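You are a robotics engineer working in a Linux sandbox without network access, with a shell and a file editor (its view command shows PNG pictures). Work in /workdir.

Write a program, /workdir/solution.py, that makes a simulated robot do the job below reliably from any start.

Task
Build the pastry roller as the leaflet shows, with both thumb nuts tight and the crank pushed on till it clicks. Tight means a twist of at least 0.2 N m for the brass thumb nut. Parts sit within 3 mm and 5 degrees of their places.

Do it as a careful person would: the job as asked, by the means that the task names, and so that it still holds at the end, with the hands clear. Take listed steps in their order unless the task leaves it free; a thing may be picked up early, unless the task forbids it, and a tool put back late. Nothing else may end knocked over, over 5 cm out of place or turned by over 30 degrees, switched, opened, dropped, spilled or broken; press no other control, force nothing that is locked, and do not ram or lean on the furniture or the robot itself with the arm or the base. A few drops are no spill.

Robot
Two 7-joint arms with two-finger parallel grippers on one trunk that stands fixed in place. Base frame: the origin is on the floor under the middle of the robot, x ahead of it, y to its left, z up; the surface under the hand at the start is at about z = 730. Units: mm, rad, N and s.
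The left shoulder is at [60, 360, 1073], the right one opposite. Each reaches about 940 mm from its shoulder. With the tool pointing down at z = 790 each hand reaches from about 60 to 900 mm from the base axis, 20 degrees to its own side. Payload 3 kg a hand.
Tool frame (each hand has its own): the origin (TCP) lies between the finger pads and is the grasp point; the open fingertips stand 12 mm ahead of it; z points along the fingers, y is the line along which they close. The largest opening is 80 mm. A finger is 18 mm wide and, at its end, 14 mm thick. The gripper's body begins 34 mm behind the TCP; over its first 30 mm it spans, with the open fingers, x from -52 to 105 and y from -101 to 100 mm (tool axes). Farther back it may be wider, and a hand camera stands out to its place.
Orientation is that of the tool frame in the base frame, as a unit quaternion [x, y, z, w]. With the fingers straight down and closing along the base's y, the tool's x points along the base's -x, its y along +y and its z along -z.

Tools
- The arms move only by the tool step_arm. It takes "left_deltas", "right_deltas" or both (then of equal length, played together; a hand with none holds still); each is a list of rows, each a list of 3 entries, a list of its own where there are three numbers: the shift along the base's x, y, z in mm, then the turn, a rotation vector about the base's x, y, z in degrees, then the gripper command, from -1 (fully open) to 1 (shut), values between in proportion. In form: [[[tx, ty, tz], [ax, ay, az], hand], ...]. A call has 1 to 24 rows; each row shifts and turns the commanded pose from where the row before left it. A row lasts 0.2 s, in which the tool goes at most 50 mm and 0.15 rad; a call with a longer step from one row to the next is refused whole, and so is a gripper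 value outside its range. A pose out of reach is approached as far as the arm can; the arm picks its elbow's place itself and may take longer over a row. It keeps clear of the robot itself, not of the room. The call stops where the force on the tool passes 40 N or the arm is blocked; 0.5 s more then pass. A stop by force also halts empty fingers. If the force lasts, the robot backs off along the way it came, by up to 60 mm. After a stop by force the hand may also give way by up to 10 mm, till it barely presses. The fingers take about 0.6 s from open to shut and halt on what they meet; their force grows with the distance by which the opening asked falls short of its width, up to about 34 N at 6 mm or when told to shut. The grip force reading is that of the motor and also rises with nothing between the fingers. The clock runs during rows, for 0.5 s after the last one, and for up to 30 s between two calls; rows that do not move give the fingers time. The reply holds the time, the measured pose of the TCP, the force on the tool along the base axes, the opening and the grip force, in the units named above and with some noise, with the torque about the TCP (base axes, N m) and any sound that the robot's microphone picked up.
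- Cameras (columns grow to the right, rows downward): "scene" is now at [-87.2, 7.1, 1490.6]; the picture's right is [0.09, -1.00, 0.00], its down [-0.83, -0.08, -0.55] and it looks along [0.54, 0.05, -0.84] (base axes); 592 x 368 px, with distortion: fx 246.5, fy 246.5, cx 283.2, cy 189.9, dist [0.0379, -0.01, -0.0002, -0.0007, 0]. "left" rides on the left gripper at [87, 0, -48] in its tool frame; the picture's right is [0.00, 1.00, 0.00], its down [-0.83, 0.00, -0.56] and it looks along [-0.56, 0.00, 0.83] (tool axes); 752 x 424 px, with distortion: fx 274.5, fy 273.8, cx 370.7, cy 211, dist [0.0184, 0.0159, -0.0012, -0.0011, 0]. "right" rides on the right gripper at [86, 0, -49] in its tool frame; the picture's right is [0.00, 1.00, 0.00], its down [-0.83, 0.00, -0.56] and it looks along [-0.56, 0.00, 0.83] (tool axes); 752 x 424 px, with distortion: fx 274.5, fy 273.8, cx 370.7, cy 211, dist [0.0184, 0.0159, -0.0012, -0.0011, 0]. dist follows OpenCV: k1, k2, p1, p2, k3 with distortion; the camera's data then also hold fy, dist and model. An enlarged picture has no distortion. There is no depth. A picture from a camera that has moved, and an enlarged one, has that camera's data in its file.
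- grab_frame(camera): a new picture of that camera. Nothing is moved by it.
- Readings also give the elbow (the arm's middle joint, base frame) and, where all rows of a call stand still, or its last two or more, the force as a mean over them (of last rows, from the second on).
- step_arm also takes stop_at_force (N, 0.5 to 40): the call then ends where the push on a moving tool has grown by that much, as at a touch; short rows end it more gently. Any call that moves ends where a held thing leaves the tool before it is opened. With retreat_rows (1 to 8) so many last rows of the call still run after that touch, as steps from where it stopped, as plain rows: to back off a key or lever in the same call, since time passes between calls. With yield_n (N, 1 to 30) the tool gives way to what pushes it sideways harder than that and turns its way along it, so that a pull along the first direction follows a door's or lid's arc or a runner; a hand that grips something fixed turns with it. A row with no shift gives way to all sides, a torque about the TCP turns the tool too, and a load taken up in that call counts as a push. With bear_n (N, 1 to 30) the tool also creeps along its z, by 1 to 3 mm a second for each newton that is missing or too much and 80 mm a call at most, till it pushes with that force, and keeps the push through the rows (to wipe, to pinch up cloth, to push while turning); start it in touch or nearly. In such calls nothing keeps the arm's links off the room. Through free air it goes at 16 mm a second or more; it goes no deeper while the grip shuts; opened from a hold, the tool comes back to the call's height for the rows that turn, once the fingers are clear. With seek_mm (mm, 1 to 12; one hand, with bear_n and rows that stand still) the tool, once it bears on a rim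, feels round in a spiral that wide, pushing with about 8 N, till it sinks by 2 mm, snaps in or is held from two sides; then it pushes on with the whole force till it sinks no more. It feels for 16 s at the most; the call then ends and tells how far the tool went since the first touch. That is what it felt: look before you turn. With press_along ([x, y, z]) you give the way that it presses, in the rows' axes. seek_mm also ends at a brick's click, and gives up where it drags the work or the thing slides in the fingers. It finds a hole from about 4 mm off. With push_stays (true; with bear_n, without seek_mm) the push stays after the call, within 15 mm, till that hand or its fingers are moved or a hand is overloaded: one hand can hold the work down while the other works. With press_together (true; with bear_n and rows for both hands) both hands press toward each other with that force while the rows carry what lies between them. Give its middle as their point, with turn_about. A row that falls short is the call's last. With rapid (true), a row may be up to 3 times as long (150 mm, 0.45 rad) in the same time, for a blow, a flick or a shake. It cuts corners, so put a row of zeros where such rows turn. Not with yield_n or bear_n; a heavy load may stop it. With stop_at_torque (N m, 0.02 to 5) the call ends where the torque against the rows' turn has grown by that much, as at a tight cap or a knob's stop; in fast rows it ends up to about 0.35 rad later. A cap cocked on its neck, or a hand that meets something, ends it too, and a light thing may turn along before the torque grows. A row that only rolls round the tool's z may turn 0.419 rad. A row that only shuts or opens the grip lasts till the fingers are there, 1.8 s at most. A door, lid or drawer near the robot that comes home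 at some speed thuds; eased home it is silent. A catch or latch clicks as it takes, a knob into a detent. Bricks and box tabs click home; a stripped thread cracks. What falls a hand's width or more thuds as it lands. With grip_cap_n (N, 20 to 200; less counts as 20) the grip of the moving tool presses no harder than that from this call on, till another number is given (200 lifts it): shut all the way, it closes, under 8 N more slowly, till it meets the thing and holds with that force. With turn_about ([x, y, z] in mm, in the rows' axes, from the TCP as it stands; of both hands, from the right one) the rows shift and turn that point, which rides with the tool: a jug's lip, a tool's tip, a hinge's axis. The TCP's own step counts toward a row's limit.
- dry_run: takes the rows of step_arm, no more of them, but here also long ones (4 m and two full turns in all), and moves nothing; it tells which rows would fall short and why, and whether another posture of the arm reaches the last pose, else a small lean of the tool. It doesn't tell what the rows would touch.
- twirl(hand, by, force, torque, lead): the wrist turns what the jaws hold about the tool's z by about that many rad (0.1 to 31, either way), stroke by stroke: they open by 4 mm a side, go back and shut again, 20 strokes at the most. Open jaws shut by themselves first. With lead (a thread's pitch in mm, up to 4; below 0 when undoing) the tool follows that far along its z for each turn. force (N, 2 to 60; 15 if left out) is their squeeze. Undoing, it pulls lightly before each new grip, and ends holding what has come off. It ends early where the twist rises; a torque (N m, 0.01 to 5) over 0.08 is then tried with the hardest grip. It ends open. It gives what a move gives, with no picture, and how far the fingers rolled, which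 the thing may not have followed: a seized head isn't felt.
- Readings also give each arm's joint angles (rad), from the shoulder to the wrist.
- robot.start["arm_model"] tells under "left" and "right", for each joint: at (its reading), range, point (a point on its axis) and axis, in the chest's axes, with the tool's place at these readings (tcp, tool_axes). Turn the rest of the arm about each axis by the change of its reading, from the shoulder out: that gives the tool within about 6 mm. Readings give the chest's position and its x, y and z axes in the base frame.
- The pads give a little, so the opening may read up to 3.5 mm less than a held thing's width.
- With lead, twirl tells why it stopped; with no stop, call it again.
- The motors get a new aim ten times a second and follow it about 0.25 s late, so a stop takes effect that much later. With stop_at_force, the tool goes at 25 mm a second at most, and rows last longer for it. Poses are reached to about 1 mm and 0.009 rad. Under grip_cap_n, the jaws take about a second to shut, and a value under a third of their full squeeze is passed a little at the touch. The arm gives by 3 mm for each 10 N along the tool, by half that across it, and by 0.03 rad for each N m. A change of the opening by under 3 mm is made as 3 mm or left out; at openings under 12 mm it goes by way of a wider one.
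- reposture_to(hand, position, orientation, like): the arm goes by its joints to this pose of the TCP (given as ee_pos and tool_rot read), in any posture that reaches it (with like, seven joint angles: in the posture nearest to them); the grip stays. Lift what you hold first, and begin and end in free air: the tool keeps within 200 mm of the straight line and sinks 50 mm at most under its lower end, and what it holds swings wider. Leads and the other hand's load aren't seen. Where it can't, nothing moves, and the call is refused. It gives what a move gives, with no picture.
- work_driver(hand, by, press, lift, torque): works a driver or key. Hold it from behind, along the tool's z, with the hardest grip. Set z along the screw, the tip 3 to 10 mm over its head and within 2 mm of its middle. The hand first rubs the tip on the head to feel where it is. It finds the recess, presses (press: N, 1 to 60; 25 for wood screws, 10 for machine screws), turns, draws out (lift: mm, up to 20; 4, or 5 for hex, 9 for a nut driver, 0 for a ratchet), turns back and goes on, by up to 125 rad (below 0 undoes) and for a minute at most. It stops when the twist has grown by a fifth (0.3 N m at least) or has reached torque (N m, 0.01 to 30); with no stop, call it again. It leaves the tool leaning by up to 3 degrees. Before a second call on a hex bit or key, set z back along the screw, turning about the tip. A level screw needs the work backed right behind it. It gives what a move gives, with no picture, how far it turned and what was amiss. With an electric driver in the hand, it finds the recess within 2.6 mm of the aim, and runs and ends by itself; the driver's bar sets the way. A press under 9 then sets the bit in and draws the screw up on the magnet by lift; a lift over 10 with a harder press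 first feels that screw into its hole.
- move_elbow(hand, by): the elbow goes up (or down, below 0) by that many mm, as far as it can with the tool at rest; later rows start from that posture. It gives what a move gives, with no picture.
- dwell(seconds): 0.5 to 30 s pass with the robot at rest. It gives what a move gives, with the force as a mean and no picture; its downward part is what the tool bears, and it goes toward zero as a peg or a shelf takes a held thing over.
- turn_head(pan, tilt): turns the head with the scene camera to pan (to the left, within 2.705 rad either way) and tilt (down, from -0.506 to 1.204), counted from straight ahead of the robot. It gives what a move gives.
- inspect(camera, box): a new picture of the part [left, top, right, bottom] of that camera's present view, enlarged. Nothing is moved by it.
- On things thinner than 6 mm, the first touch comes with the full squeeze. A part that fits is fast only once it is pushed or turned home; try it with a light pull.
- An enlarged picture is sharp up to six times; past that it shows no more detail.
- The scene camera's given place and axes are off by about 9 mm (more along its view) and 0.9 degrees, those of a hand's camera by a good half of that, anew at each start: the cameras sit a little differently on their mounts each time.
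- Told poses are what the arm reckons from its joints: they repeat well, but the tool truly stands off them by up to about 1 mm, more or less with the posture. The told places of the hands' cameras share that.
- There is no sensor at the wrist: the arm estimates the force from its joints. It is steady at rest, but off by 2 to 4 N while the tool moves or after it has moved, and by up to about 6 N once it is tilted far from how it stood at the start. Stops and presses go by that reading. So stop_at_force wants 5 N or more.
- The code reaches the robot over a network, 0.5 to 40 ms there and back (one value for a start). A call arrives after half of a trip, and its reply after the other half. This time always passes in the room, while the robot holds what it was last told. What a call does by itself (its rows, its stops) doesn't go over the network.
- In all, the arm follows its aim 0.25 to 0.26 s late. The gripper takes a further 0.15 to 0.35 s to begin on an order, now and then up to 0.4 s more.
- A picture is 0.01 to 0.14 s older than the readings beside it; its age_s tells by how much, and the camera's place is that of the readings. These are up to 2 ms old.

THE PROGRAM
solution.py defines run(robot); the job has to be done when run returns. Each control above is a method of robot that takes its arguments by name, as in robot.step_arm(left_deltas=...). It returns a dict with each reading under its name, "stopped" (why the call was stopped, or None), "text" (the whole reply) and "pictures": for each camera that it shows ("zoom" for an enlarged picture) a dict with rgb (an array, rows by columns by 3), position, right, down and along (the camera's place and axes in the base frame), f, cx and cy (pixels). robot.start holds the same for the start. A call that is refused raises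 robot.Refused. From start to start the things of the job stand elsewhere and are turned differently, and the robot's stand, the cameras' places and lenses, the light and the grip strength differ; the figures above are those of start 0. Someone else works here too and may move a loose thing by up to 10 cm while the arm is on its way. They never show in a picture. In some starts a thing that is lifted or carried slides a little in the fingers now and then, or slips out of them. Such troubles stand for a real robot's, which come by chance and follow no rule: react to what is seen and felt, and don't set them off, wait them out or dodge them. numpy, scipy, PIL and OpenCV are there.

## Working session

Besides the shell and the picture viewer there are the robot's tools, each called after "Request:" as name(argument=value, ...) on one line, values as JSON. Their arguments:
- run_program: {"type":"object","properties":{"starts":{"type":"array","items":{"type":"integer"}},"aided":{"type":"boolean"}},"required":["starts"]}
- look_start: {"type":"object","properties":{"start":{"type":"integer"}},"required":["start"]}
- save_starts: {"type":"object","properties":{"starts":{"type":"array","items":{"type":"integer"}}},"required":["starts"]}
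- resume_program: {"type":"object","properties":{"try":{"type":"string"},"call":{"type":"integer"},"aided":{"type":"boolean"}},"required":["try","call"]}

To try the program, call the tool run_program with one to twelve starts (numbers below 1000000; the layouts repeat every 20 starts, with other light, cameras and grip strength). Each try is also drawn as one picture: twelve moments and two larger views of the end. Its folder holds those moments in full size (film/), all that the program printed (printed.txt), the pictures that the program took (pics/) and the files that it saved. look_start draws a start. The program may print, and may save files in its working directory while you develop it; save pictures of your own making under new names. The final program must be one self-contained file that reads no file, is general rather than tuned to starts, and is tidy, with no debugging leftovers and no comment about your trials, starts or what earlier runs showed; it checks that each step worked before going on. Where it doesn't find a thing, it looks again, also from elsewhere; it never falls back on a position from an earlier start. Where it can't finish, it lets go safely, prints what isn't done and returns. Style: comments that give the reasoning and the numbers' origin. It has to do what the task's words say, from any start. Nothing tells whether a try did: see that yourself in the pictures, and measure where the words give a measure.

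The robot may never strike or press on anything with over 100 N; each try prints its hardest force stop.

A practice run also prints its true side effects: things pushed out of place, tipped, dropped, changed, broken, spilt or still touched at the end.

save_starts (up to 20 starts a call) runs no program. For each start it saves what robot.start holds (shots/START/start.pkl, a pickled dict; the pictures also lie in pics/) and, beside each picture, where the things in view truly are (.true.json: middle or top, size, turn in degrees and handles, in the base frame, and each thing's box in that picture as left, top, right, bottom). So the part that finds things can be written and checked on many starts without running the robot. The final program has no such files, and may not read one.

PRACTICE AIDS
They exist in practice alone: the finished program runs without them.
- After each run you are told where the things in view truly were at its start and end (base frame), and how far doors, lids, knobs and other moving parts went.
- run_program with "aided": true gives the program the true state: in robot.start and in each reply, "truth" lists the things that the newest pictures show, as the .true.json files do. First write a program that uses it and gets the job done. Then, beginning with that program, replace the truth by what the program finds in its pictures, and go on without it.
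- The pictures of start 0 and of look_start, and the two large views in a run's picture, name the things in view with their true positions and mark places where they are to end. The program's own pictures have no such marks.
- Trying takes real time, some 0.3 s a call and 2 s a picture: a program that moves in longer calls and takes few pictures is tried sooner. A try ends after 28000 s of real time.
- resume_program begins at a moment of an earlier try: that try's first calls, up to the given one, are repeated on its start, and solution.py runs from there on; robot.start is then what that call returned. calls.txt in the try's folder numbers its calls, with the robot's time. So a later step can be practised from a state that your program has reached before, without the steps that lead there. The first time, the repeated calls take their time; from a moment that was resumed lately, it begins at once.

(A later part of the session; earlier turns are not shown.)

```bash
cd /workdir; cat dev/x_drop.py dev/x_log.py dev/mk.sh dev/build.py dev/mock.py dev/lg.sh dev/ed.py dev/tr.py; python dev/build.py; ls runs | tail -25; ls runs/032_start213; df -h /workdir | tail -1
```

```text
# ---- development only: let things fall on their way, to practise the recovery
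DROPPED = set(); RNG = [None]
CHANCE = {WOOD: 1, STEEL: 1, PLATE: 1, CRANK: 1, SEAT: .3, SPACER: .3, COVER: .3, NUT: .4}
_seat0 = Job.seat; _travel0 = Hand.travel; ARMED = [None]
def seat0(self, hand, step):
    if RNG[0] is None: RNG[0] = np.random.default_rng(int(abs(hand.camera[:3, 3].sum()) * 1e4) + DEV.get('seed', 0))
    key = (step.kind, sum(t.built for t in self.world.things))
    if key not in DROPPED:
        DROPPED.add(key)
        if RNG[0].random() < CHANCE[step.kind]: ARMED[0] = hand
    try: _seat0(self, hand, step)
    finally: ARMED[0] = None
Job.seat = seat0
def travel0(self, goal):
    if ARMED[0] is not self or not self.held: return _travel0(self, goal)
    ARMED[0] = None; self.other.park()
    way = [self.read('joint angles')] + self.way_to(goal)
    fine = [(i, q) for i, (a, b) in enumerate(zip(way, way[1:])) for q in span(a, b, 0.02)[1:]]
    P = self.arm.forward(np.array([q for _, q in fine]))[0][:, :3, 3]
    s = np.r_[0, np.cumsum(np.linalg.norm(np.diff(P, axis=0), axis=1))]; k = int(np.searchsorted(s, RNG[0].uniform(0.25, 1) * s[-1])); k = min(k, len(fine) - 1)
    for q in way[1:fine[k][0] + 1] + [fine[k][1]]:
        for stage in span(self.read('joint angles'), q, 2.0)[1:]: self.reposture(stage)
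    d = (P[min(k + 8, len(P) - 1)] - P[k]) * [1, 1, 0]; d = d * min(1, 45 / (np.linalg.norm(d) + 1e-6))
    name = self.held.kind.name; log('   DROP', name, f1(self.pose[:3, 3]), 'base', f1(self.world.base.place), 'moving', f1(d))
    self.held = None; w = float(self.read('width')); self.opening = min(w + 8, 80); self.move(self.aim) if not d.any() else self.move(shifted(self.aim, d), 12)
    self.call('dwell', seconds=2)
    raise Slip(f'the {name} was dropped')
Hand.travel = travel0
_survey0 = Job.survey
def survey0(self):
    seen = {}
    _p = Hand.picture
    def pic(h, *a):
        v = _p(h, *a)
        for x in h.readings.get('truth') or []: seen[(x['name'], tuple(np.round(np.array(x['centre']) / 6)))] = x
        return v
    Hand.picture = pic
    try: _survey0(self)
    finally: Hand.picture = _p
    kind = next(s.kind for g in self.groups for s in g if not s.done); key = kind.name.split()[0].replace('top', 'plate')
    log('   TRUE', [(x['name'][:12], f1(x['centre']).tolist(), x.get('tilt'), x.get('yaw')) for x in seen.values() if key in x['name']])
Job.survey = survey0


# ---- development only
import pickle, time, os, sys, traceback
np.set_printoptions(precision=1, suppress=True, linewidth=220)
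LOGF = None; CALLS = [0]; JOB = [None]; T0 = time.time(); DEV = dict(ckpt=None, until=None)
def log(*a):
    j = JOB[0]; print(f"{CALLS[0]:4d} {j.left.readings['clock'] if j else 0:5.0f}s {time.time()-T0:5.0f}r", *a, file=LOGF, flush=True)
def f1(v): return np.round(np.asarray(v, float), 1)
_call = Hand.call
def call(self, control, **a):
    F = self.read('ft_force'); held = self.held; at = self.pose
    try: r = _call(self, control, **a)
    except Slip: CALLS[0] += 1; log('   * SLIP', control, self.name, held.kind.name, 'from', f1(at[:3, 3]), 'at', f1(self.read('ee_pos')), 'w', self.read('width')); raise
    except Trouble: log('   * REFUSED', self.name, np.round(self.read('joint angles'), 2).tolist(), np.round(a.get('like', 0), 2).tolist()); raise
    CALLS[0] += 1
    if JOB[0].left.stays and JOB[0].right.stays and control == 'step_arm': log('   press', self.name, f1(self.read('ee_pos')), f1(JOB[0].left.read('ft_force')), f1(JOB[0].right.read('ft_force')), JOB[0].right.read('width'))
    if r.get('heard') == 'snap': log('   * before snap', f1(F))
    if r.get('stopped') or r.get('heard'): log('   *', control, self.name, (r.get('stopped') or '')[:110], r.get('heard') or '', f1(self.read('ee_pos')), f1(self.read('ft_force')), r.get('fingers rolled', ''))
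    elif control == 'twirl': log('   twirl', r.get('fingers rolled'), f1(self.read('ee_pos')), f1(self.read('ft_force')))
    return r
Hand.call = call
_pic = Hand.picture; VIEWS = {}
def picture(self, points=None):
    v = _pic(self, points); v.n = CALLS[0]
    VIEWS[v.n] = dict(hand=self.name, tool=self.pose, width=float(self.read('width')), mount=self.mount.copy(), truth=self.readings.get('truth'), drawn=[])
    return v
Hand.picture = picture
def remember(views, shape, T):
    name = next((k.name for k in PARTS + [BASE] if k.shape is shape), None)
    for v in views:
        if name and hasattr(v, 'n'): VIEWS[v.n]['drawn'].append((name, T.copy()))
def wrap(owner, name, after=None, before=None):
    f = getattr(owner, name) if owner else globals()[name]
    def g(*a, **k):
        b = before(*a, **k) if before else None
        try: r = f(*a, **k)
        except Trouble as e:
            if not getattr(e, 'seen', 0): e.seen = 1; log('!! TROUBLE in', name, e)
            raise
        if after: after(r, b, *a, **k)
        return r
    if owner: setattr(owner, name, g)
    else: globals()[name] = g
LAST = {}
def _fit(r, b, shape, T, views, *a, **k): LAST['e'] = r[1]; LAST['best'] = max(LAST.get('best', 0), r[1]); LAST['n'] = LAST.get('n', 0) + 1; LAST['v'] = views
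wrap(None, 'fit', _fit)
def reset(): LAST.update(best=0, n=0)
def d6(a, b): g = gap_between(a, b); return f"{f1(g[:3])} {f1(np.degrees(g[3:]))}"
wrap(None, 'calibrate', lambda r, b, *a: log('calibrate', f1(r[0][:3, 3]), f"yaw {heading(r[0][:3,0]):.1f} tilt {angle(r[0][:3,2],Z):.2f} edges {r[1]:.2f}"))
def _loc(r, b, kind, seed, radius, views, *a):
    if radius == 12: remember(views, kind.shape, r[0]); log('  locate', kind.name, f1(r[0][:3, 3]), f"tilt {angle(r[0][:3,2],Z):.0f} edges {r[1]:.2f}", [v.n for v in views])
wrap(None, 'locate', _loc)
wrap(None, 'follow_base', lambda r, b, views, w, *a: (remember(views, BASE.shape, w.base.pose), log('  base', d6(b, w.base.pose), f"edges {LAST['e']:.2f}")), lambda views, w, *a: w.base.pose.copy())
wrap(Hand, 'look_at_load', lambda r, b, h, *a: (remember([r], h.held.kind.shape, h.pose @ h.grip), log('  load', d6(b, h.grip), f"edges {LAST['best']:.2f} fits {LAST['n']} w {h.read('width')}")), lambda h, *a: (reset(), h.grip.copy())[1])
wrap(Step, 'sought', lambda r, b, s, views, w: (remember(views, s.kind.shape, r[0]), log('  sought', s.name, f1(s.miss(r[0], w)), f"edges {r[1]:.2f}", [v.n for v in views], f"hangs {angle(r[0][:3,0],-Z):.1f}" if s.kind is CRANK else '')))
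wrap(None, 'plan', lambda r, b, *a: log('plan', r.thing.kind.name, f1(r.thing.place), r.hand.name, f"w {r.grasp.width} lean {lean_of(r.thing.pose @ r.grasp.pose):.0f} cost {r.cost:.1f} ->", r.step.name if r.step else 'ASIDE'))
wrap(Job, 'survey', lambda r, b, j: log('survey', '; '.join(f"{t.kind.name[:6]} {t.place.round().astype(int)}" + (f" tilt {angle(t.pose[:3,2],Z):.0f}" if t.pose[2,2] < .99 else '') for t in j.world.loose())))
wrap(None, 'plan_aside', lambda r, b, *a: log('  aside to', f1(r[0][:3, 3]), 'up', f1(r[0][2, :3])))
def _tk(r, b, j, way): log('  taken', f"w {way.hand.read('width')} look edges {LAST['e']:.2f}")
wrap(Job, 'take', _tk)
wrap(Job, 'slide_in', lambda r, b, j, h, s, p: log('  slide_in', r, 'miss', f1(s.miss(h.pose @ h.grip, j.world)), 'F', f1(h.read('ft_force'))))
wrap(Job, 'lay_down', lambda r, b, j, h, s: log('  laid', f1(j.world.things[-1].place)))
for _n in ('examine', 'seat', 'confirm', 'tighten', 'click_on', 'press', 'fasten', 'get_bearings'): wrap(Job, _n)
def snapshot(j):
    w = j.world; K = PARTS + [BASE]
    return dict(board=w.board, leaflet=w.leaflet, things=[(K.index(t.kind), t.pose, t.built, t.examined) for t in w.things], surveys=j.surveys,
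                steps=[[(s.done, w.things.index(s.thing) if s.thing in w.things else None) for s in g] for g in j.groups],
                hands=[dict(mount=h.mount.copy(), aim=h.aim, opening=h.opening, camera=h.camera, failed=list(h.shunned), q=h.read('joint angles')) for h in j.hands], calls=CALLS[0])
def restore(j, c):
    w = j.world; K = PARTS + [BASE]; w.board, w.leaflet = c['board'], c['leaflet']; w.things = []
    for k, P, b, e in c['things']: t = Thing(K[k], P, b); t.examined = e; w.things.append(t)
    w.base = w.things[0]; j.surveys = c['surveys']; CALLS[0] = c['calls']
    for g, cg in zip(j.groups, c['steps']):
        for s, (d, i) in zip(g, cg): s.done, s.thing = d, None if i is None else w.things[i]
    for h, ch in zip(j.hands, c['hands']): h.mount[:] = ch['mount']; h.aim, h.opening, h.camera, h.shunned = ch['aim'], ch['opening'], ch['camera'], ch['failed']
CK = {}
class Halt(Exception): pass
def _adv(j, steps):
    CK[CALLS[0]] = snapshot(j); log('== ckpt', steps[0].kind.name)
    if DEV['until'] and steps[0].kind.name == DEV['until']: raise Halt()
wrap(Job, 'advance', None, _adv)
_advance = Job.advance
def advance(j, steps):
    try: _advance(j, steps)
    except (Trouble, Halt): raise
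    except Exception: log('CRASH', traceback.format_exc()); raise Trouble('crash')
Job.advance = advance
_finish = Job.finish
def finish(j):
    s = j.groups[-1][0]
    if s.done:
        for k in range(3):
            s.sought([j.right.picture(s.region(j.world))], j.world); j.right.call('dwell', seconds=2.3)
    _finish(j)
Job.finish = finish
_run = run
def run(robot):
    global LOGF
    LOGF = open('log.txt', 'w'); init = Job.__init__; start = robot.start
    if DEV['ckpt']:
        D = pickle.load(open(DEV['ckpt'][0], 'rb')); c = D['ck'][DEV['ckpt'][1]]
        class R:
            Refused = robot.Refused; start = {**D['start'], **{k: v for k, v in robot.start.items() if k != 'pictures'}}
            def __getattr__(s, n): return getattr(robot, n)
        start = D['start']; real = R()
        def init2(self, r):
            init(self, r); restore(self, c); JOB[0] = self
        Job.__init__ = init2; Job.get_bearings = lambda *a: None; Job.rise = lambda *a: None
    else:
        real = robot
        def init2(self, r): init(self, r); JOB[0] = self
        Job.__init__ = init2
    try: _run(real)
    except Halt: print('halted')
    except Exception: log(traceback.format_exc()); raise
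    finally:
        log('end'); pickle.dump(dict(ck=CK, views=VIEWS, start=dict(start)), open('dev.pkl', 'wb'))
#!/bin/bash
# mk.sh [run call [until]] : development build, optionally from a checkpoint
cd /workdir; python dev/build.py 99 dev/x_log.py
if [ -n "$1" ]; then d=$(ls -d /workdir/runs/$1* | head -1); echo "DEV['ckpt']=('$d/dev.pkl',$2)" >> solution.py; fi
if [ -n "$3" ]; then echo "DEV['until']='$3'" >> solution.py; fi
import glob,sys
def core(upto='99'):
    return ''.join(open(f).read()+'\n' for f in sorted(glob.glob('/workdir/src/*.py')) if f.split('/')[-1][:2]<=upto)
if __name__=='__main__':
    upto=sys.argv[1] if len(sys.argv)>1 else '99'
    s=core(upto)+''.join(open(f).read() for f in sys.argv[2:])
    open('/workdir/solution.py','w').write(s.rstrip()+'\n'); compile(s,'solution.py','exec'); print(len(s.splitlines()),'lines')
exec(open('/workdir/dev/tr.py').read().split("if __name__")[0])
class Mock:
    """Kinematic stand-in: moves happen at once, pictures are grey."""
    class Refused(Exception): pass
    def __init__(s,start): s.start=start; s.job=None; s.verbose=True
    def state(s,h,q):
        T=h.arm.forward(np.array(q)[None])[0][0]
        return {f'{h.name}_joint angles':list(q),f'{h.name}_ee_pos':T[:3,3],f'{h.name}_tool_rot':Rotation.from_matrix(T[:3,:3]).as_quat(),'stopped':None}
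    def reposture_to(s,hand,position,orientation,like):
        h=getattr(s.job,hand); q=np.array(like)
        if s.verbose: print('  repost',hand,np.round(position),q.round(2),'armgap %.0f'%h.arm_gap(span(h.read('joint angles'),q,0.03)).min())
        return s.state(h,q)
    def inspect(s,camera,box):
        if s.verbose: print('  picture',camera)
        return dict(pictures=dict(zoom=s.start['pictures'][camera]))
def job_at(t,n):
    m=Mock(t.D['start']); j=Job(m); m.job=j; c=t.D['ck'][n]; w=j.world; K=PARTS+[BASE]; w.board,w.leaflet=c['board'],c['leaflet']
    for k,P,b,e in c['things']: x=Thing(K[k],P,b); x.examined=e; w.things.append(x)
    w.base=w.things[0]
    for g,cg in zip(j.groups,c['steps']):
        for s,(d,i) in zip(g,cg): s.done,s.thing=d,None if i is None else w.things[i]
    for h,ch in zip(j.hands,c['hands']):
        h.mount[:]=ch['mount']; h.aim,h.opening=ch['aim'],ch['opening']; h.readings.update(m.state(h,h.arm.solve(h.aim[None])[0][0]))
    return j
def _step(s,left_deltas=None,right_deltas=None,**k):
    h=s.job.left if left_deltas else s.job.right; rows=left_deltas or right_deltas; T=h.pose
    for a,b,g in rows: T=nudged(T,np.r_[a,np.radians(b)])
    q=h.arm.follow(h.read('joint angles')[None],T[None])[0][0]
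    if s.verbose: print('  step',h.name,T[:3,3].round(1),k)
    return {**s.state(h,q),f'{h.name}_width':max(40*(1-g),20 if h.held else 0)}
Mock.step_arm=_step
#!/bin/bash
# short log: lg.sh run [from] [to]
awk -v a=${2:-0} -v b=${3:-99999} '$1+0>=a && $1+0<=b' /workdir/runs/$1*/log.txt | sed -E 's/ +[0-9]+s +[0-9]+r / /; s/the force on the tool changed by as much as was asked; the commanded pose now/FEEL/; s/ block//g; s/bronze seat/bronze/; s/white spacer/white/; s/black cover/black/; s/ +/ /g; s/\[ /[/g; s/ \]/]/g' | cut -c1-${W:-170}
def sub(p,a,b):
    p='/workdir/src/'+p if not p.startswith(('/','dev')) else p
    s=open(p).read(); assert s.count(a)==1,(p,a,s.count(a)); open(p,'w').write(s.replace(a,b))
def between(p,a,b,new):
    p='/workdir/src/'+p; s=open(p).read(); i=s.index(a); j=s.index(b,i); open(p,'w').write(s[:i]+new+s[j:])
import sys,pickle,glob,time,json
sys.path.insert(0,'/workdir/dev')
from build import core
exec(core('99'))
np.set_printoptions(precision=2,suppress=True,linewidth=200)
KINDS={k.name:k for k in PARTS+[BASE]}
class Try:
    def __init__(s,name):
        s.dir=glob.glob(f'/workdir/runs/{name}*')[0]; s.D=pickle.load(open(s.dir+'/dev.pkl','rb')); s.V=s.D['views']
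        s.off=0
        fs=sorted(glob.glob(s.dir+'/pics/*_zoom.png'),key=lambda f:int(f.split('/')[-1].split('_')[0])); s.files=dict(zip(sorted(s.V),fs[-len(s.V):]))
    def view(s,n,mount=None):
        f=s.files[n]; j=json.load(open(f[:-3]+'json')); d=s.V[n]
        j['rgb']=cv2.imread(f)[...,::-1]; j.setdefault('f',j.get('fx'))
        v=View(j,d['mount'].copy() if mount is None else mount,[(Shape(hand_solids(d['width'])[:9],step=50.0),d['tool'])]); v.n=n; v.tool=d['tool']; v.drawn=[(KINDS[k],T) for k,T in d['drawn']]; v.hand=d['hand']
        return v
    def world(s,n):
        c=s.D['ck'][max(k for k in s.D['ck'] if k<=n)]; w=World(); w.board,w.leaflet=c['board'],c['leaflet']; K=PARTS+[BASE]
        w.things=[Thing(K[k],P,b) for k,P,b,e in c['things']]; w.base=w.things[0]; return w
def draw(view,items,up=1,col=(0,0,255)):
    im=cv2.resize(view.rgb.astype(np.uint8),None,fx=up,fy=up,interpolation=cv2.INTER_CUBIC)
    for s,T in items:
        _,uv,_=view.edges_of(s,T,[i for i in items if i[1] is not T])
        for u,v in (uv+.5)*up-.5: cv2.circle(im,(int(u*16),int(v*16)),14,col,-1,cv2.LINE_AA,4)
    return im
def save(ims,cols,out='/tmp/a.png',width=None):
    if width: ims=[cv2.resize(i,(width,round(i.shape[0]*width/i.shape[1])),interpolation=cv2.INTER_AREA) for i in ims]
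    h=max(i.shape[0] for i in ims); ims=[np.pad(i,((0,h-i.shape[0]),(0,0),(0,0))) for i in ims]
    ims=list(ims)+[np.zeros_like(ims[0])]*(-len(ims)%cols)
    cv2.imwrite(out,np.vstack([np.hstack(ims[i:i+cols]) for i in range(0,len(ims),cols)])[...,::-1])
if __name__=='__main__':
    t=Try(sys.argv[1]); ims=[]
    for n in sys.argv[2:]:
        v=t.view(int(n.rstrip('r'))); im=draw(v,[] if n.endswith('r') else [(k.shape,T) for k,T in v.drawn]); cv2.putText(im,n,(5,20),0,0.7,(255,255,0),2); ims.append(im)
    save(ims,2 if len(ims)<=6 else 3,width=752 if len(ims)<=6 else 500)
1897 lines
030_start63
030_start65
030_start67
030_start73
030_start75
031_start100
031_start101
031_start102
031_start103
031_start104
031_start105
031_start106
031_start107
031_start108
031_start109
031_start110
031_start111
032_start212
032_start213
032_start214
032_start215
032_start216
032_start217
032_start218
032_start219
calls.txt
dev.pkl
film.png
log.txt
printed.txt
solution.py
/dev/vda        252G  2.2G   79G   3% /
```

```bash
cd /workdir; cat dev/t_lay.py dev/t_plan.py dev/t_why.py; ls shots | head -30; ls /tmp/*.py 2>/dev/null | head -50; ls start0/pics
```

```text
exec(open('/workdir/dev/mock.py').read())
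import os
rng=np.random.default_rng(int(sys.argv[1])); kinds=eval(sys.argv[2]); N=int(sys.argv[3])
names=[os.path.basename(d) for d in sorted(glob.glob('/workdir/runs/02[67]_*'))]
for it in range(N):
    name=names[rng.integers(len(names))]; kind=kinds[it%len(kinds)]; t=Try(name)
    j=job_at(t,min(t.D['ck'])); gi=[g[0].kind for g in j.groups].index(kind)
    ns=[n for n,c in sorted(t.D['ck'].items()) if all(s[0] for g in c['steps'][:gi] for s in g) and any(PARTS[k] is kind and not b for k,P,b,e in c['things'] if k<len(PARTS))]
    if not ns: continue
    j=job_at(t,ns[0]); w=j.world; steps=j.groups[gi]; th=w.loose(kind)[0]; w.things.remove(th)
    ri=rng.integers(1,len(kind.rests)) if len(kind.rests)>1 else 0
    while True:
        p=carry(w.board,(rng.uniform(-140,140),rng.uniform(-370,170),0)); p[2]=BOARD_TOP
        th.pose=frame(p,turn(Z,rng.uniform(0,360)))@kind.rests[ri][0]
        if min(s.distance(carry(inverse(P),th.skin)).min() for s,P in w.solids())>3: break
    w.things.append(th); hist=[]; t0=time.time(); room=min(s.distance(carry(inverse(P),th.skin)).min() for s,P in w.solids(th))
    start=th.place.round()
    for k in range(7):
        try: way=plan(j.hands,[th],steps)
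        except Trouble as e: hist.append('NOWAY'); break
        if way.step: hist.append(f'direct {way.cost:.0f}'); break
        h=way.hand; h.held,h.grip=th,inverse(way.grasp.pose); h.readings[h.name+'_width']=way.grasp.width-0.5; w.things.remove(th); ln=lean_of(th.pose@way.grasp.pose)
        try: pose,q=plan_aside(h,steps[0])
        except Trouble as e: hist.append('NOLAY'); break
        h.held=None; th.pose=laid_flat(kind,pose,w); w.things.append(th); hist.append(f"{h.name[0]} w{way.grasp.width} {ln:.0f}/{lean_of(pose@way.grasp.pose):.0f} up {th.pose[2,:3].round().astype(int).tolist()}")
    print(name[-2:],kind.name[:6],'rest',ri,start[:2],f'room {room:.0f}',hist,f'{time.time()-t0:.0f}s',flush=True)
exec(open('dev/data.py').read()); exec(open('src/70_plan.py').read())
C=pickle.load(open('dev/cal.pkl','rb'))
def setup(s):
    st=pickle.load(open(f'shots/{s}/start.pkl','rb')); w=World(); w.board,w.leaflet=C[s]
    w.base=Thing(BASE,C[s,'right'][0],True); w.things=[w.base]+[Thing(PARTS[i],P) for i,P in pickle.load(open(f'/tmp/world{s}.pkl','rb'))]
    hands=[Hand(None,n,dict(st),w) for n in('left','right')]
    for a,b in (hands,hands[::-1]): a.other=b; a.stays=False
    return w,hands
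def play(w,hands,groups):
    out=[]
    for steps in groups:
        steps=list(steps)
        for tries in range(6):
            if not steps: break
            try: way=plan(hands,w.loose(steps[0].kind),steps)
            except Trouble as e: out.append('!!'+str(e)); return out
            th=way.thing; tool=th.pose@way.grasp.pose
            d=f"{th.kind.name[:5]}:{way.hand.name[0]}{way.grasp.width:.0f}/{lean_of(tool):.0f}"
            if way.step:
                k,place,q,c=plan_seating(way.hand,way.step,[way.grasp],[0],th); th.pose=w.base.pose@place; th.built=True; steps.remove(way.step)
                out.append(d+f">{lean_of(th.pose@way.grasp.pose):.0f}({way.cost+c:.0f})")
            else:
                k,P,q,c=plan_laying(way.hand,th,steps[0],[way.grasp],[0]); th.pose=laid_flat(th.kind,P,w); out.append('ASIDE '+d+f" {P[:2,3].round()} up{angle(P[:3,2],Z):.0f}")
        if steps: out.append('!!STUCK')
    return out
if __name__=='__main__':
  for s in map(int,sys.argv[1:]):
    t0=time.time(); w,hands=setup(s); print(s,' '.join(play(w,hands,leaflet_steps())),f'{time.time()-t0:.0f}s',flush=True)
import sys; args=sys.argv[1:]; sys.argv=['x']
__name__='x'
exec(open('dev/t_plan.py').read())
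for a in args:
    s,k=a.split(':'); s=int(s); K=globals()[k]
    w,hands=setup(s)
    order=[SEAT,WOOD,SPACER,STEEL,COVER,PLATE,NUT,CRANK]
    G=leaflet_steps()
    for steps in G[:order.index(K)]:
        for st in steps:
            th=w.loose(st.kind)[0]; th.pose=w.base.pose@st.places[0]; th.built=True
    for th in w.loose(K):
        n=[len(ways_to_take(h,th)) for h in hands]
        print(s,k,th.place.round(),'base',carry(inverse(w.base.pose),th.place).round(),'board',carry(inverse(w.board),th.place).round(),'tilt',round(angle(th.pose[:3,2],Z)),'leaf',w.off_leaflet(th.place).round(),'ways',n)
        if sum(n)==0:
            for wd in {g.width for g in K.grasps}:
                tools=th.pose@np.array([g.pose for g in K.grasps if g.width==wd]); tools=tools[lean_of(tools)<62]
                if not len(tools): continue
                pr=carry(tools,np.vstack([x.corners() for x in hand_solids(wd+8)]))
                gr=(pr[...,2]-w.ground(pr,4)).min(1); lf=w.off_leaflet(pr).min(1)-8; wl=w.off_walls(pr).min(1)-8
                things=w.things; g=np.min([w.gap(backed(tools,d),wd+8,th) for d in (0,20,45)],0)
                pc=np.min([h.postures(tools)[1] for h in hands],0)
                o=np.argsort(-g)[:4]
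                print('   width',wd,len(tools),'reach',np.isfinite(pc).sum(),'gap ok',(g>2).sum(),'best',[(int(lean_of(tools[i])),g[i].round(1),gr[i].round(),lf[i].round(),wl[i].round(),pc[i].round()) for i in o])
0
1
10
11
12
13
14
15
16
17
18
19
2
3
4
5
6
7
8
9
/tmp/d1.py
/tmp/d2.py
/tmp/d3.py
/tmp/d4.py
/tmp/e1.py
/tmp/e2.py
/tmp/e3.py
/tmp/e4.py
/tmp/e5.py
/tmp/e6.py
/tmp/q1.py
/tmp/q2.py
/tmp/q3.py
/tmp/q4.py
/tmp/t.py
/tmp/t1.py
/tmp/t10.py
/tmp/t11.py
/tmp/t12.py
/tmp/t13.py
/tmp/t14.py
/tmp/t2.py
/tmp/t3.py
/tmp/t4.py
/tmp/t5.py
/tmp/t6.py
/tmp/t7.py
/tmp/t8.py
/tmp/t9.py
000_left.json
000_left.png
000_right.json
000_right.png
000_scene.json
000_scene.png
```

Request:
run_program(starts=[111,112,113,114,115,116,117,118])

```text
start 111: the program ran to its end; ended at 1558 s after 636 calls; force stops 1, the hardest at 40 N; side effects: none; picture: runs/033_start111/film.png
truly, at the start (base frame, mm): bronze seat block middle [736.0, -87.0, 752.0], turned -38.0 degrees; bronze seat block middle [722.0, -6.0, 752.0], turned 45.0 degrees; white spacer block middle [608.0, -401.0, 759.0], turned 87.0 degrees; white spacer block middle [497.0, -152.0, 759.0], turned 160.0 degrees; black cover block middle [424.0, -35.0, 749.0], turned 65.0 degrees; black cover block middle [608.0, -332.0, 751.0], turned -56.0 degrees; wooden roller middle [711.0, 262.0, 758.0], turned 180.0 degrees; steel drive roller middle [621.0, 251.0, 758.0], turned 180.0 degrees; red top plate middle [495.0, 329.0, 750.0], turned -112.0 degrees; brass thumb nut middle [435.0, -312.0, 748.0], turned 52.0 degrees; brass thumb nut middle [758.0, -362.0, 748.0], turned -20.0 degrees; roller crank middle [521.0, -341.0, 749.0], turned 0.0 degrees; green prep board middle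 [595.0, -13.0, 737.0], turned -90.0 degrees; roller base middle [625.0, 7.0, 806.0], turned -90.0 degrees
truly, at the end (base frame, mm): bronze seat block middle [625.0, -63.0, 768.0], turned -89.0 degrees; bronze seat block middle [625.0, 77.0, 768.0], turned 89.0 degrees; white spacer block middle [625.0, 77.0, 803.0], turned -90.0 degrees; white spacer block middle [624.0, -63.0, 803.0], turned 90.0 degrees; black cover block middle [625.0, 77.0, 836.0], turned -91.0 degrees; black cover block middle [625.0, -63.0, 836.0], turned -90.0 degrees; wooden roller middle [625.0, 7.0, 782.0], turned 180.0 degrees; steel drive roller middle [625.0, -4.0, 823.0], turned 180.0 degrees; red top plate middle [626.0, 7.0, 861.0], turned -90.0 degrees; brass thumb nut middle [645.0, -63.0, 865.0], turned -108.0 degrees; brass thumb nut middle [605.0, 77.0, 865.0], turned -31.0 degrees; roller crank middle [625.0, -114.0, 797.0], turned 1.0 degrees
Trying again: the bronze seat block has slipped out.
Trying again: the bronze seat block has slipped out.
The pastry roller is built.

start 112: the program ran to its end; ended at 1200 s after 569 calls; force stops 0; side effects: none; picture: runs/033_start112/film.png
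truly, at the start (base frame, mm): bronze seat block middle [456.0, -246.0, 752.0], turned -101.0 degrees; bronze seat block middle [287.0, -116.0, 752.0], turned 82.0 degrees; white spacer block middle [513.0, -409.0, 751.0], turned 88.0 degrees; white spacer block middle [266.0, -50.0, 759.0], turned -164.0 degrees; black cover block middle [361.0, -161.0, 751.0], turned 111.0 degrees; black cover block middle [204.0, -121.0, 739.0], turned 173.0 degrees; wooden roller middle [511.0, 312.0, 758.0], turned 180.0 degrees; steel drive roller middle [421.0, 301.0, 758.0], turned 180.0 degrees; red top plate middle [253.0, 223.0, 750.0], turned -101.0 degrees; brass thumb nut middle [241.0, -227.0, 748.0], turned 170.0 degrees; brass thumb nut middle [530.0, -36.0, 748.0], turned -135.0 degrees; roller crank middle [321.0, -291.0, 749.0], turned 0.0 degrees; roller leaflet middle [714.0, 22.0, 863.0], turned -93.0 degrees; roller base middle [425.0, 57.0, 806.0], turned -90.0 degrees; green prep board middle [395.0, 37.0, 737.0], turned -90.0 degrees
truly, at the end (base frame, mm): bronze seat block middle [425.0, 126.0, 768.0], turned 90.0 degrees; bronze seat block middle [425.0, -14.0, 768.0], turned 90.0 degrees; white spacer block middle [426.0, 126.0, 803.0], turned 90.0 degrees; white spacer block middle [425.0, -13.0, 803.0], turned 90.0 degrees; black cover block middle [425.0, -13.0, 836.0], turned 90.0 degrees; black cover block middle [425.0, 126.0, 836.0], turned 90.0 degrees; wooden roller middle [426.0, 56.0, 782.0], turned 180.0 degrees; steel drive roller middle [425.0, 46.0, 823.0], turned 180.0 degrees; red top plate middle [425.0, 56.0, 861.0], turned -90.0 degrees; brass thumb nut middle [445.0, -13.0, 865.0], turned 95.0 degrees; brass thumb nut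 middle [405.0, 127.0, 865.0], turned -120.0 degrees; roller crank middle [427.0, -63.0, 797.0], turned 0.0 degrees
Trying again: the top plate has slipped out.
The pastry roller is built.

start 113: the program ran to its end; ended at 1105 s after 481 calls; force stops 0; side effects: none; picture: runs/033_start113/film.png
truly, at the start (base frame, mm): bronze seat block middle [476.0, -141.0, 752.0], turned 142.0 degrees; bronze seat block middle [595.0, -141.0, 752.0], turned 177.0 degrees; white spacer block middle [609.0, -15.0, 759.0], turned 173.0 degrees; white spacer block middle [386.0, -125.0, 759.0], turned 79.0 degrees; black cover block middle [659.0, -328.0, 751.0], turned 58.0 degrees; black cover block middle [659.0, -424.0, 749.0], turned -140.0 degrees; wooden roller middle [611.0, 262.0, 758.0], turned 180.0 degrees; steel drive roller middle [521.0, 251.0, 758.0], turned 180.0 degrees; red top plate middle [358.0, 45.0, 750.0], turned 79.0 degrees; brass thumb nut middle [605.0, -247.0, 748.0], turned -167.0 degrees; brass thumb nut middle [501.0, -255.0, 748.0], turned 90.0 degrees; roller crank middle [421.0, -341.0, 749.0], turned 0.0 degrees; roller leaflet middle [811.0, 36.0, 863.0], turned -95.0 degrees; roller base middle [525.0, 7.0, 806.0], turned -90.0 degrees; green prep board middle [495.0, -13.0, 737.0], turned -90.0 degrees
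truly, at the end (base frame, mm): bronze seat block middle [523.0, 77.0, 768.0], turned 90.0 degrees; bronze seat block middle [526.0, -63.0, 768.0], turned -90.0 degrees; white spacer block middle [525.0, -62.0, 803.0], turned 91.0 degrees; white spacer block middle [523.0, 77.0, 803.0], turned 90.0 degrees; black cover block middle [525.0, -63.0, 836.0], turned -89.0 degrees; black cover block middle [524.0, 77.0, 836.0], turned -90.0 degrees; wooden roller middle [524.0, 8.0, 782.0], turned -179.0 degrees; steel drive roller middle [525.0, -4.0, 823.0], turned -179.0 degrees; red top plate middle [525.0, 7.0, 861.0], turned 91.0 degrees; brass thumb nut middle [545.0, -63.0, 865.0], turned -15.0 degrees; brass thumb nut middle [504.0, 77.0, 865.0], turned -106.0 degrees; roller crank middle [539.0, -113.0, 846.0], turned 1.0 degrees
The pastry roller is built.

start 114: the program ran to its end; ended at 925 s after 573 calls; force stops 0; side effects: none; picture: runs/033_start114/film.png
truly, at the start (base frame, mm): bronze seat block middle [286.0, -130.0, 752.0], turned -54.0 degrees; bronze seat block middle [473.0, -205.0, 752.0], turned 14.0 degrees; white spacer block middle [452.0, -461.0, 759.0], turned -81.0 degrees; white spacer block middle [220.0, -195.0, 757.0], turned 119.0 degrees; black cover block middle [302.0, -284.0, 751.0], turned -151.0 degrees; black cover block middle [523.0, -154.0, 751.0], turned -28.0 degrees; wooden roller middle [511.0, 212.0, 758.0], turned -180.0 degrees; steel drive roller middle [421.0, 201.0, 758.0], turned 180.0 degrees; red top plate middle [269.0, 37.0, 750.0], turned 81.0 degrees; brass thumb nut middle [478.0, -386.0, 748.0], turned 46.0 degrees; brass thumb nut middle [415.0, -299.0, 748.0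], turned -159.0 degrees; roller crank middle [322.0, -391.0, 749.0], turned 0.0 degrees; roller leaflet middle [686.0, -144.0, 863.0], turned -88.0 degrees; roller base middle [425.0, -43.0, 806.0], turned -90.0 degrees; green prep board middle [395.0, -63.0, 737.0], turned -90.0 degrees
truly, at the end (base frame, mm): bronze seat block middle [425.0, -114.0, 768.0], turned 90.0 degrees; bronze seat block middle [425.0, 27.0, 768.0], turned 91.0 degrees; white spacer block middle [426.0, 26.0, 803.0], turned -90.0 degrees; white spacer block middle [426.0, -113.0, 803.0], turned 90.0 degrees; black cover block middle [426.0, -113.0, 836.0], turned -90.0 degrees; black cover block middle [523.0, -154.0, 751.0], turned -28.0 degrees; wooden roller middle [425.0, -43.0, 782.0], turned 180.0 degrees; steel drive roller middle [426.0, -54.0, 823.0], turned 180.0 degrees; red top plate middle [269.0, 37.0, 750.0], turned 81.0 degrees; brass thumb nut middle [478.0, -386.0, 748.0], turned 46.0 degrees; brass thumb nut middle [415.0, -299.0, 748.0], turned -159.0 degrees; roller crank middle [322.0, -391.0, 749.0], turned 0.0 degrees
Trying again: the bronze seat block isn't seen clearly where it was.
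Trying again: the bronze seat block has slipped out.
Trying again: no hand can get at the black cover block.
Trying again: no hand can get at the black cover block.
Trying again: no hand can get at the black cover block.
Trying again: no hand can get at the black cover block.
Trying again: no hand can get at the black cover block.
Trying again: no hand can get at the black cover block.
Trying again: no hand can get at the black cover block.
Trying again: no hand can get at the black cover block.
Trying again: no hand can get at the black cover block.
Trying again: no hand can get at the black cover block.
Trying again: no hand can get at the black cover block.
Trying again: no hand can get at the black cover block.
Trying again: no hand can get at the black cover block.
Trying again: no hand can get at the black cover block.
Trying again: no hand can get at the black cover block.
Trying again: no hand can get at the black cover block.
Trying again: no hand can get at the black cover block.
Trying again: no hand can get at the black cover block.
Trying again: no hand can get at the black cover block.
Trying again: no hand can get at the black cover block.
Trying again: no hand can get at the black cover block.
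Trying again: no hand can get at the black cover block.
Trying again: no hand can get at the black cover block.
Trying again: no hand can get at the black cover block.
Not done: left black cover block, top plate, left thumb nut, right thumb nut, crank.

start 115: the program ran to its end; ended at 1228 s after 542 calls; force stops 0; side effects: none; picture: runs/033_start115/film.png
truly, at the start (base frame, mm): bronze seat block middle [627.0, 86.0, 752.0], turned 50.0 degrees; bronze seat block middle [369.0, -483.0, 744.0], turned 68.0 degrees; white spacer block middle [428.0, 23.0, 759.0], turned -22.0 degrees; white spacer block middle [625.0, -249.0, 759.0], turned -63.0 degrees; black cover block middle [352.0, -56.0, 751.0], turned 27.0 degrees; black cover block middle [568.0, -255.0, 751.0], turned 168.0 degrees; wooden roller middle [611.0, 212.0, 758.0], turned 180.0 degrees; steel drive roller middle [521.0, 201.0, 758.0], turned 180.0 degrees; red top plate middle [403.0, 160.0, 750.0], turned 46.0 degrees; brass thumb nut middle [559.0, -400.0, 748.0], turned -105.0 degrees; brass thumb nut middle [432.0, -83.0, 748.0], turned 145.0 degrees; roller crank middle [421.0, -391.0, 749.0], turned 0.0 degrees; green prep board middle [495.0, -63.0, 737.0], turned -90.0 degrees; roller base middle [525.0, -43.0, 806.0], turned -90.0 degrees; roller leaflet middle [818.0, -62.0, 863.0], turned -98.0 degrees
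truly, at the end (base frame, mm): bronze seat block middle [525.0, 27.0, 768.0], turned 90.0 degrees; bronze seat block middle [525.0, -114.0, 768.0], turned 90.0 degrees; white spacer block middle [525.0, 27.0, 803.0], turned -90.0 degrees; white spacer block middle [525.0, -113.0, 803.0], turned -90.0 degrees; black cover block middle [525.0, 27.0, 836.0], turned -91.0 degrees; black cover block middle [525.0, -113.0, 836.0], turned 90.0 degrees; wooden roller middle [525.0, -42.0, 782.0], turned 180.0 degrees; steel drive roller middle [525.0, -53.0, 823.0], turned 180.0 degrees; red top plate middle [525.0, -42.0, 861.0], turned 90.0 degrees; brass thumb nut middle [545.0, -113.0, 865.0], turned 138.0 degrees; brass thumb nut middle [505.0, 27.0, 865.0], turned 76.0 degrees; roller crank middle [538.0, -162.0, 846.0], turned 0.0 degrees
Trying again: the bronze seat block has slipped out.
The pastry roller is built.

start 116: the program ran to its end; ended at 1430 s after 591 calls; force stops 0; side effects: none; picture: runs/033_start116/film.png
truly, at the start (base frame, mm): bronze seat block middle [587.0, -445.0, 744.0], turned 172.0 degrees; bronze seat block middle [314.0, -141.0, 752.0], turned -157.0 degrees; white spacer block middle [261.0, -286.0, 756.0], turned 48.0 degrees; white spacer block middle [353.0, -437.0, 755.0], turned -166.0 degrees; black cover block middle [375.0, 84.0, 751.0], turned -37.0 degrees; black cover block middle [484.0, -139.0, 751.0], turned -169.0 degrees; wooden roller middle [561.0, 262.0, 758.0], turned -180.0 degrees; steel drive roller middle [471.0, 251.0, 758.0], turned 180.0 degrees; red top plate middle [349.0, 193.0, 750.0], turned 28.0 degrees; brass thumb nut middle [546.0, -276.0, 748.0], turned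 32.0 degrees; brass thumb nut middle [415.0, -262.0, 748.0], turned 113.0 degrees; roller crank middle [372.0, -341.0, 749.0], turned 0.0 degrees; roller base middle [475.0, 7.0, 806.0], turned -90.0 degrees; green prep board middle [445.0, -13.0, 737.0], turned -90.0 degrees; roller leaflet middle [760.0, 16.0, 863.0], turned -89.0 degrees
truly, at the end (base frame, mm): bronze seat block middle [474.0, 77.0, 768.0], turned 90.0 degrees; bronze seat block middle [474.0, -63.0, 768.0], turned -90.0 degrees; white spacer block middle [475.0, -63.0, 803.0], turned 90.0 degrees; white spacer block middle [474.0, 77.0, 803.0], turned -90.0 degrees; black cover block middle [475.0, -63.0, 836.0], turned -90.0 degrees; black cover block middle [473.0, 77.0, 836.0], turned -90.0 degrees; wooden roller middle [475.0, 7.0, 782.0], turned -180.0 degrees; steel drive roller middle [475.0, -4.0, 823.0], turned -179.0 degrees; red top plate middle [474.0, 6.0, 861.0], turned 90.0 degrees; brass thumb nut middle [454.0, 77.0, 865.0], turned -119.0 degrees; brass thumb nut middle [495.0, -63.0, 865.0], turned 95.0 degrees; roller crank middle [488.0, -114.0, 847.0], turned 1.0 degrees
Trying again: the white spacer block isn't seen clearly where it was.
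Trying again: the left camera can't get there.
Trying again: the right camera can't get there.
Trying again: the crank isn't seen in its place.
The pastry roller is built.

start 117: the program ran to its end; ended at 1353 s after 597 calls; force stops 0; side effects: none; picture: runs/033_start117/film.png
truly, at the start (base frame, mm): bronze seat block middle [234.0, -308.0, 752.0], turned -27.0 degrees; bronze seat block middle [513.0, -168.0, 752.0], turned 106.0 degrees; white spacer block middle [383.0, -480.0, 756.0], turned -48.0 degrees; white spacer block middle [522.0, -81.0, 759.0], turned 180.0 degrees; black cover block middle [506.0, -253.0, 751.0], turned 73.0 degrees; black cover block middle [429.0, -184.0, 751.0], turned 5.0 degrees; wooden roller middle [511.0, 212.0, 758.0], turned 180.0 degrees; steel drive roller middle [421.0, 201.0, 758.0], turned 180.0 degrees; red top plate middle [299.0, 253.0, 750.0], turned 165.0 degrees; brass thumb nut middle [346.0, -261.0, 748.0], turned -85.0 degrees; brass thumb nut middle [559.0, -356.0, 748.0], turned -66.0 degrees; roller crank middle [321.0, -391.0, 749.0], turned 0.0 degrees; roller leaflet middle [721.0, -20.0, 863.0], turned -80.0 degrees; roller base middle [425.0, -43.0, 806.0], turned -90.0 degrees; green prep board middle [395.0, -63.0, 737.0], turned -90.0 degrees
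truly, at the end (base frame, mm): bronze seat block middle [425.0, -113.0, 768.0], turned -90.0 degrees; bronze seat block middle [424.0, 27.0, 768.0], turned 90.0 degrees; white spacer block middle [424.0, 27.0, 803.0], turned 90.0 degrees; white spacer block middle [425.0, -113.0, 803.0], turned 90.0 degrees; black cover block middle [424.0, 27.0, 836.0], turned 91.0 degrees; black cover block middle [425.0, -113.0, 836.0], turned 90.0 degrees; wooden roller middle [425.0, -42.0, 782.0], turned -180.0 degrees; steel drive roller middle [425.0, -53.0, 823.0], turned -180.0 degrees; red top plate middle [424.0, -42.0, 861.0], turned -90.0 degrees; brass thumb nut middle [445.0, -113.0, 865.0], turned -97.0 degrees; brass thumb nut middle [404.0, 27.0, 865.0], turned -169.0 degrees; roller crank middle [427.0, -163.0, 797.0], turned 1.0 degrees
Trying again: the bronze seat block isn't seen clearly where it was.
Trying again: the right camera can't get there.
Trying again: the left camera can't get there.
Trying again: the white spacer block isn't seen clearly where it was.
The pastry roller is built.

start 118: the program ran to its end; ended at 1254 s after 588 calls; force stops 0; side effects: none; picture: runs/033_start118/film.png
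truly, at the start (base frame, mm): bronze seat block middle [316.0, 67.0, 752.0], turned 82.0 degrees; bronze seat block middle [627.0, -237.0, 750.0], turned 103.0 degrees; white spacer block middle [569.0, -223.0, 759.0], turned 1.0 degrees; white spacer block middle [389.0, -56.0, 759.0], turned 10.0 degrees; black cover block middle [283.0, -270.0, 751.0], turned 156.0 degrees; black cover block middle [589.0, -103.0, 751.0], turned 71.0 degrees; wooden roller middle [561.0, 312.0, 758.0], turned 180.0 degrees; steel drive roller middle [471.0, 301.0, 758.0], turned 180.0 degrees; red top plate middle [367.0, 380.0, 750.0], turned 108.0 degrees; brass thumb nut middle [634.0, -342.0, 743.0], turned -92.0 degrees; brass thumb nut middle [437.0, -337.0, 748.0], turned 95.0 degrees; roller crank middle [371.0, -291.0, 749.0], turned 0.0 degrees; roller leaflet middle [749.0, 86.0, 863.0], turned -93.0 degrees; roller base middle [475.0, 57.0, 806.0], turned -90.0 degrees; green prep board middle [445.0, 37.0, 737.0], turned -90.0 degrees
truly, at the end (base frame, mm): bronze seat block middle [475.0, -13.0, 768.0], turned 90.0 degrees; bronze seat block middle [475.0, 128.0, 768.0], turned -90.0 degrees; white spacer block middle [475.0, -13.0, 803.0], turned -90.0 degrees; white spacer block middle [475.0, 127.0, 803.0], turned 90.0 degrees; black cover block middle [475.0, 127.0, 836.0], turned 90.0 degrees; black cover block middle [476.0, -13.0, 836.0], turned 90.0 degrees; wooden roller middle [475.0, 58.0, 782.0], turned -180.0 degrees; steel drive roller middle [476.0, 47.0, 823.0], turned -180.0 degrees; red top plate middle [475.0, 57.0, 861.0], turned 91.0 degrees; brass thumb nut middle [455.0, 127.0, 865.0], turned -77.0 degrees; brass thumb nut middle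 [495.0, -13.0, 865.0], turned 126.0 degrees; roller crank middle [488.0, -62.0, 847.0], turned 0.0 degrees
Trying again: the right camera can't get there.
Trying again: the fingers didn't shut on the crank as planned.
Trying again: the crank isn't seen clearly where it was.
The pastry roller is built.
```

View /workdir/runs/033_start114/film.png

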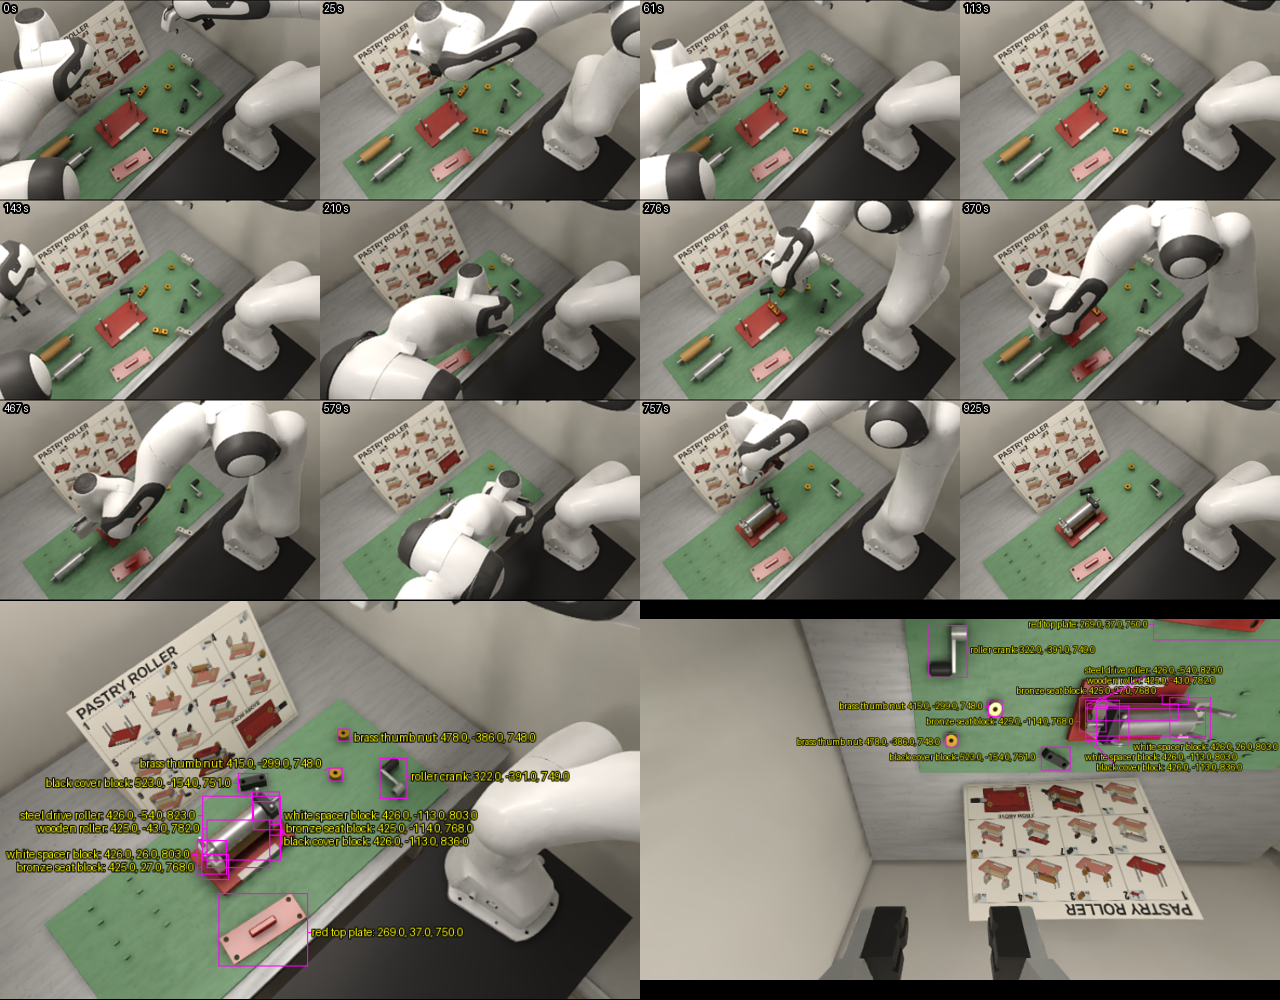

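```bash
cd /workdir; ls runs/033_start113 runs/033_start113/film; ls runs/033_start113/pics | wc -l; ls pics; grep -n -i "snap\|force" runs/033_start111/calls.txt | cut -c1-200 | head; tail -22 runs/033_start113/calls.txt | cut -c1-200; cat shots/0/pics/*scene*.true.json | head -c 2500
```

```text
runs/033_start113:
calls.txt
film
film.png
pics
printed.txt
solution.py

runs/033_start113/film:
00_0s.png
01_23s.png
02_61s.png
03_85s.png
04_163s.png
05_204s.png
06_295s.png
07_370s.png
08_510s.png
09_710s.png
10_1015s.png
11_1105s.png
248
460 1081.1 s step_arm
461 1081.8 s step_arm
462 1082.6 s step_arm
463 1083.3 s step_arm
464 1084.0 s step_arm
465 1084.8 s step_arm
466 1085.5 s step_arm
467 1086.2 s step_arm
468 1086.9 s step_arm
469 1087.7 s step_arm
470 1088.4 s step_arm
471 1089.1 s step_arm
472 1089.8 s step_arm
473 1090.6 s step_arm
474 1091.9 s step_arm
475 1093.3 s step_arm
476 1095.3 s step_arm
477 1095.3 s inspect
478 1097.5 s reposture_to
479 1100.2 s reposture_to
480 1102.9 s reposture_to
481 1105.4 s reposture_to
{"time_s": 0.0, "things": [{"name": "bronze seat block", "centre": [572.0, -419.0, 744.0], "size": [18.0, 58.0, 28.0], "yaw": 104.0, "tilt": 0, "foot_top_z": [730.0, 758.0], "box": [397, 156, 411, 173]}, {"name": "bronze seat block", "centre": [464.0, -395.0, 744.0], "size": [18.0, 58.0, 28.0], "yaw": 107.0, "tilt": 0, "foot_top_z": [730.0, 758.0], "box": [396, 177, 410, 195]}, {"name": "white spacer block", "centre": [290.0, 104.0, 759.0], "size": [18.0, 58.0, 42.0], "yaw": 147.0, "tilt": 0, "foot_top_z": [738.0, 779.0], "box": [254, 206, 272, 225]}, {"name": "white spacer block", "centre": [322.0, 1.0, 759.0], "size": [18.0, 58.0, 42.0], "yaw": -59.0, "tilt": 0, "foot_top_z": [738.0, 779.0], "box": [288, 199, 300, 220]}, {"name": "black cover block",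 "centre": [262.0, -101.0, 751.0], "size": [18.0, 58.0, 26.0], "yaw": 158.0, "tilt": 0, "foot_top_z": [738.0, 764.0], "box": [314, 222, 333, 236]}, {"name": "black cover block", "centre": [534.0, -108.0, 751.0], "size": [18.0, 58.0, 26.0], "yaw": -175.0, "tilt": 0, "foot_top_z": [738.0, 764.0], "box": [317, 162, 333, 169]}, {"name": "wooden roller", "centre": [511.0, 312.0, 758.0], "size": [40.0, 40.0, 166.0], "yaw": 180.0, "tilt": 90, "foot_top_z": [737.0, 779.0], "box": [196, 156, 239, 168]}, {"name": "steel drive roller", "centre": [421.0, 301.0, 758.0], "size": [40.0, 40.0, 187.0], "yaw": 180.0, "tilt": 90, "foot_top_z": [737.0, 779.0], "box": [189, 174, 240, 187]}, {"name": "red top plate", "centre": [303.0, 296.0, 750.0], "size": [162.0, 58.0, 24.0], "yaw": 45.0, "tilt": 0, "foot_top_z": [738.0, 762.0], "box": [191, 192, 229, 233]}, {"name": "brass thumb nut", "centre": [336.0, -110.0, 748.0], "size": [26.0, 26.0, 20.0], "yaw": 73.0, "tilt": 0, "foot_top_z": [738.0, 758.0], "box": [322, 206, 330, 214]}, {"name": "brass thumb nut", "centre": [529.0, 6.0, 748.0], "size": [26.0, 26.0, 20.0], "yaw": -50.0, "tilt": 0, "foot_top_z": [738.0, 758.0], "box": [292, 161, 299, 169]}, {"name": "roller crank", "centre": [321.0, -291.0, 749.0], "size": [75.0, 22.0, 66.0], "yaw": 0.0, "tilt": 90, "foot_top_z": [738.0, 760.0], "box": [370, 207, 390, 228]}, {"name": "roller base", "centre": [425.0, 57.0, 806.0], "size": [190.0, 117.0, 137.0], "yaw": -90.0, "tilt": 0, "foot_top_z": [738.0, 875.0], "box": [253, 160, 306, 201]}, {"name": "roller leaflet", "centre": [696.0, -39.0, 863.0], "size": [420.0, 193.0, 265.0], "yaw": -90.0, "tilt": 0, "foot_top_z": [730.0, 995.0], "box": [257, 72, 371, 158]}, {"name": "green prep bo
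```

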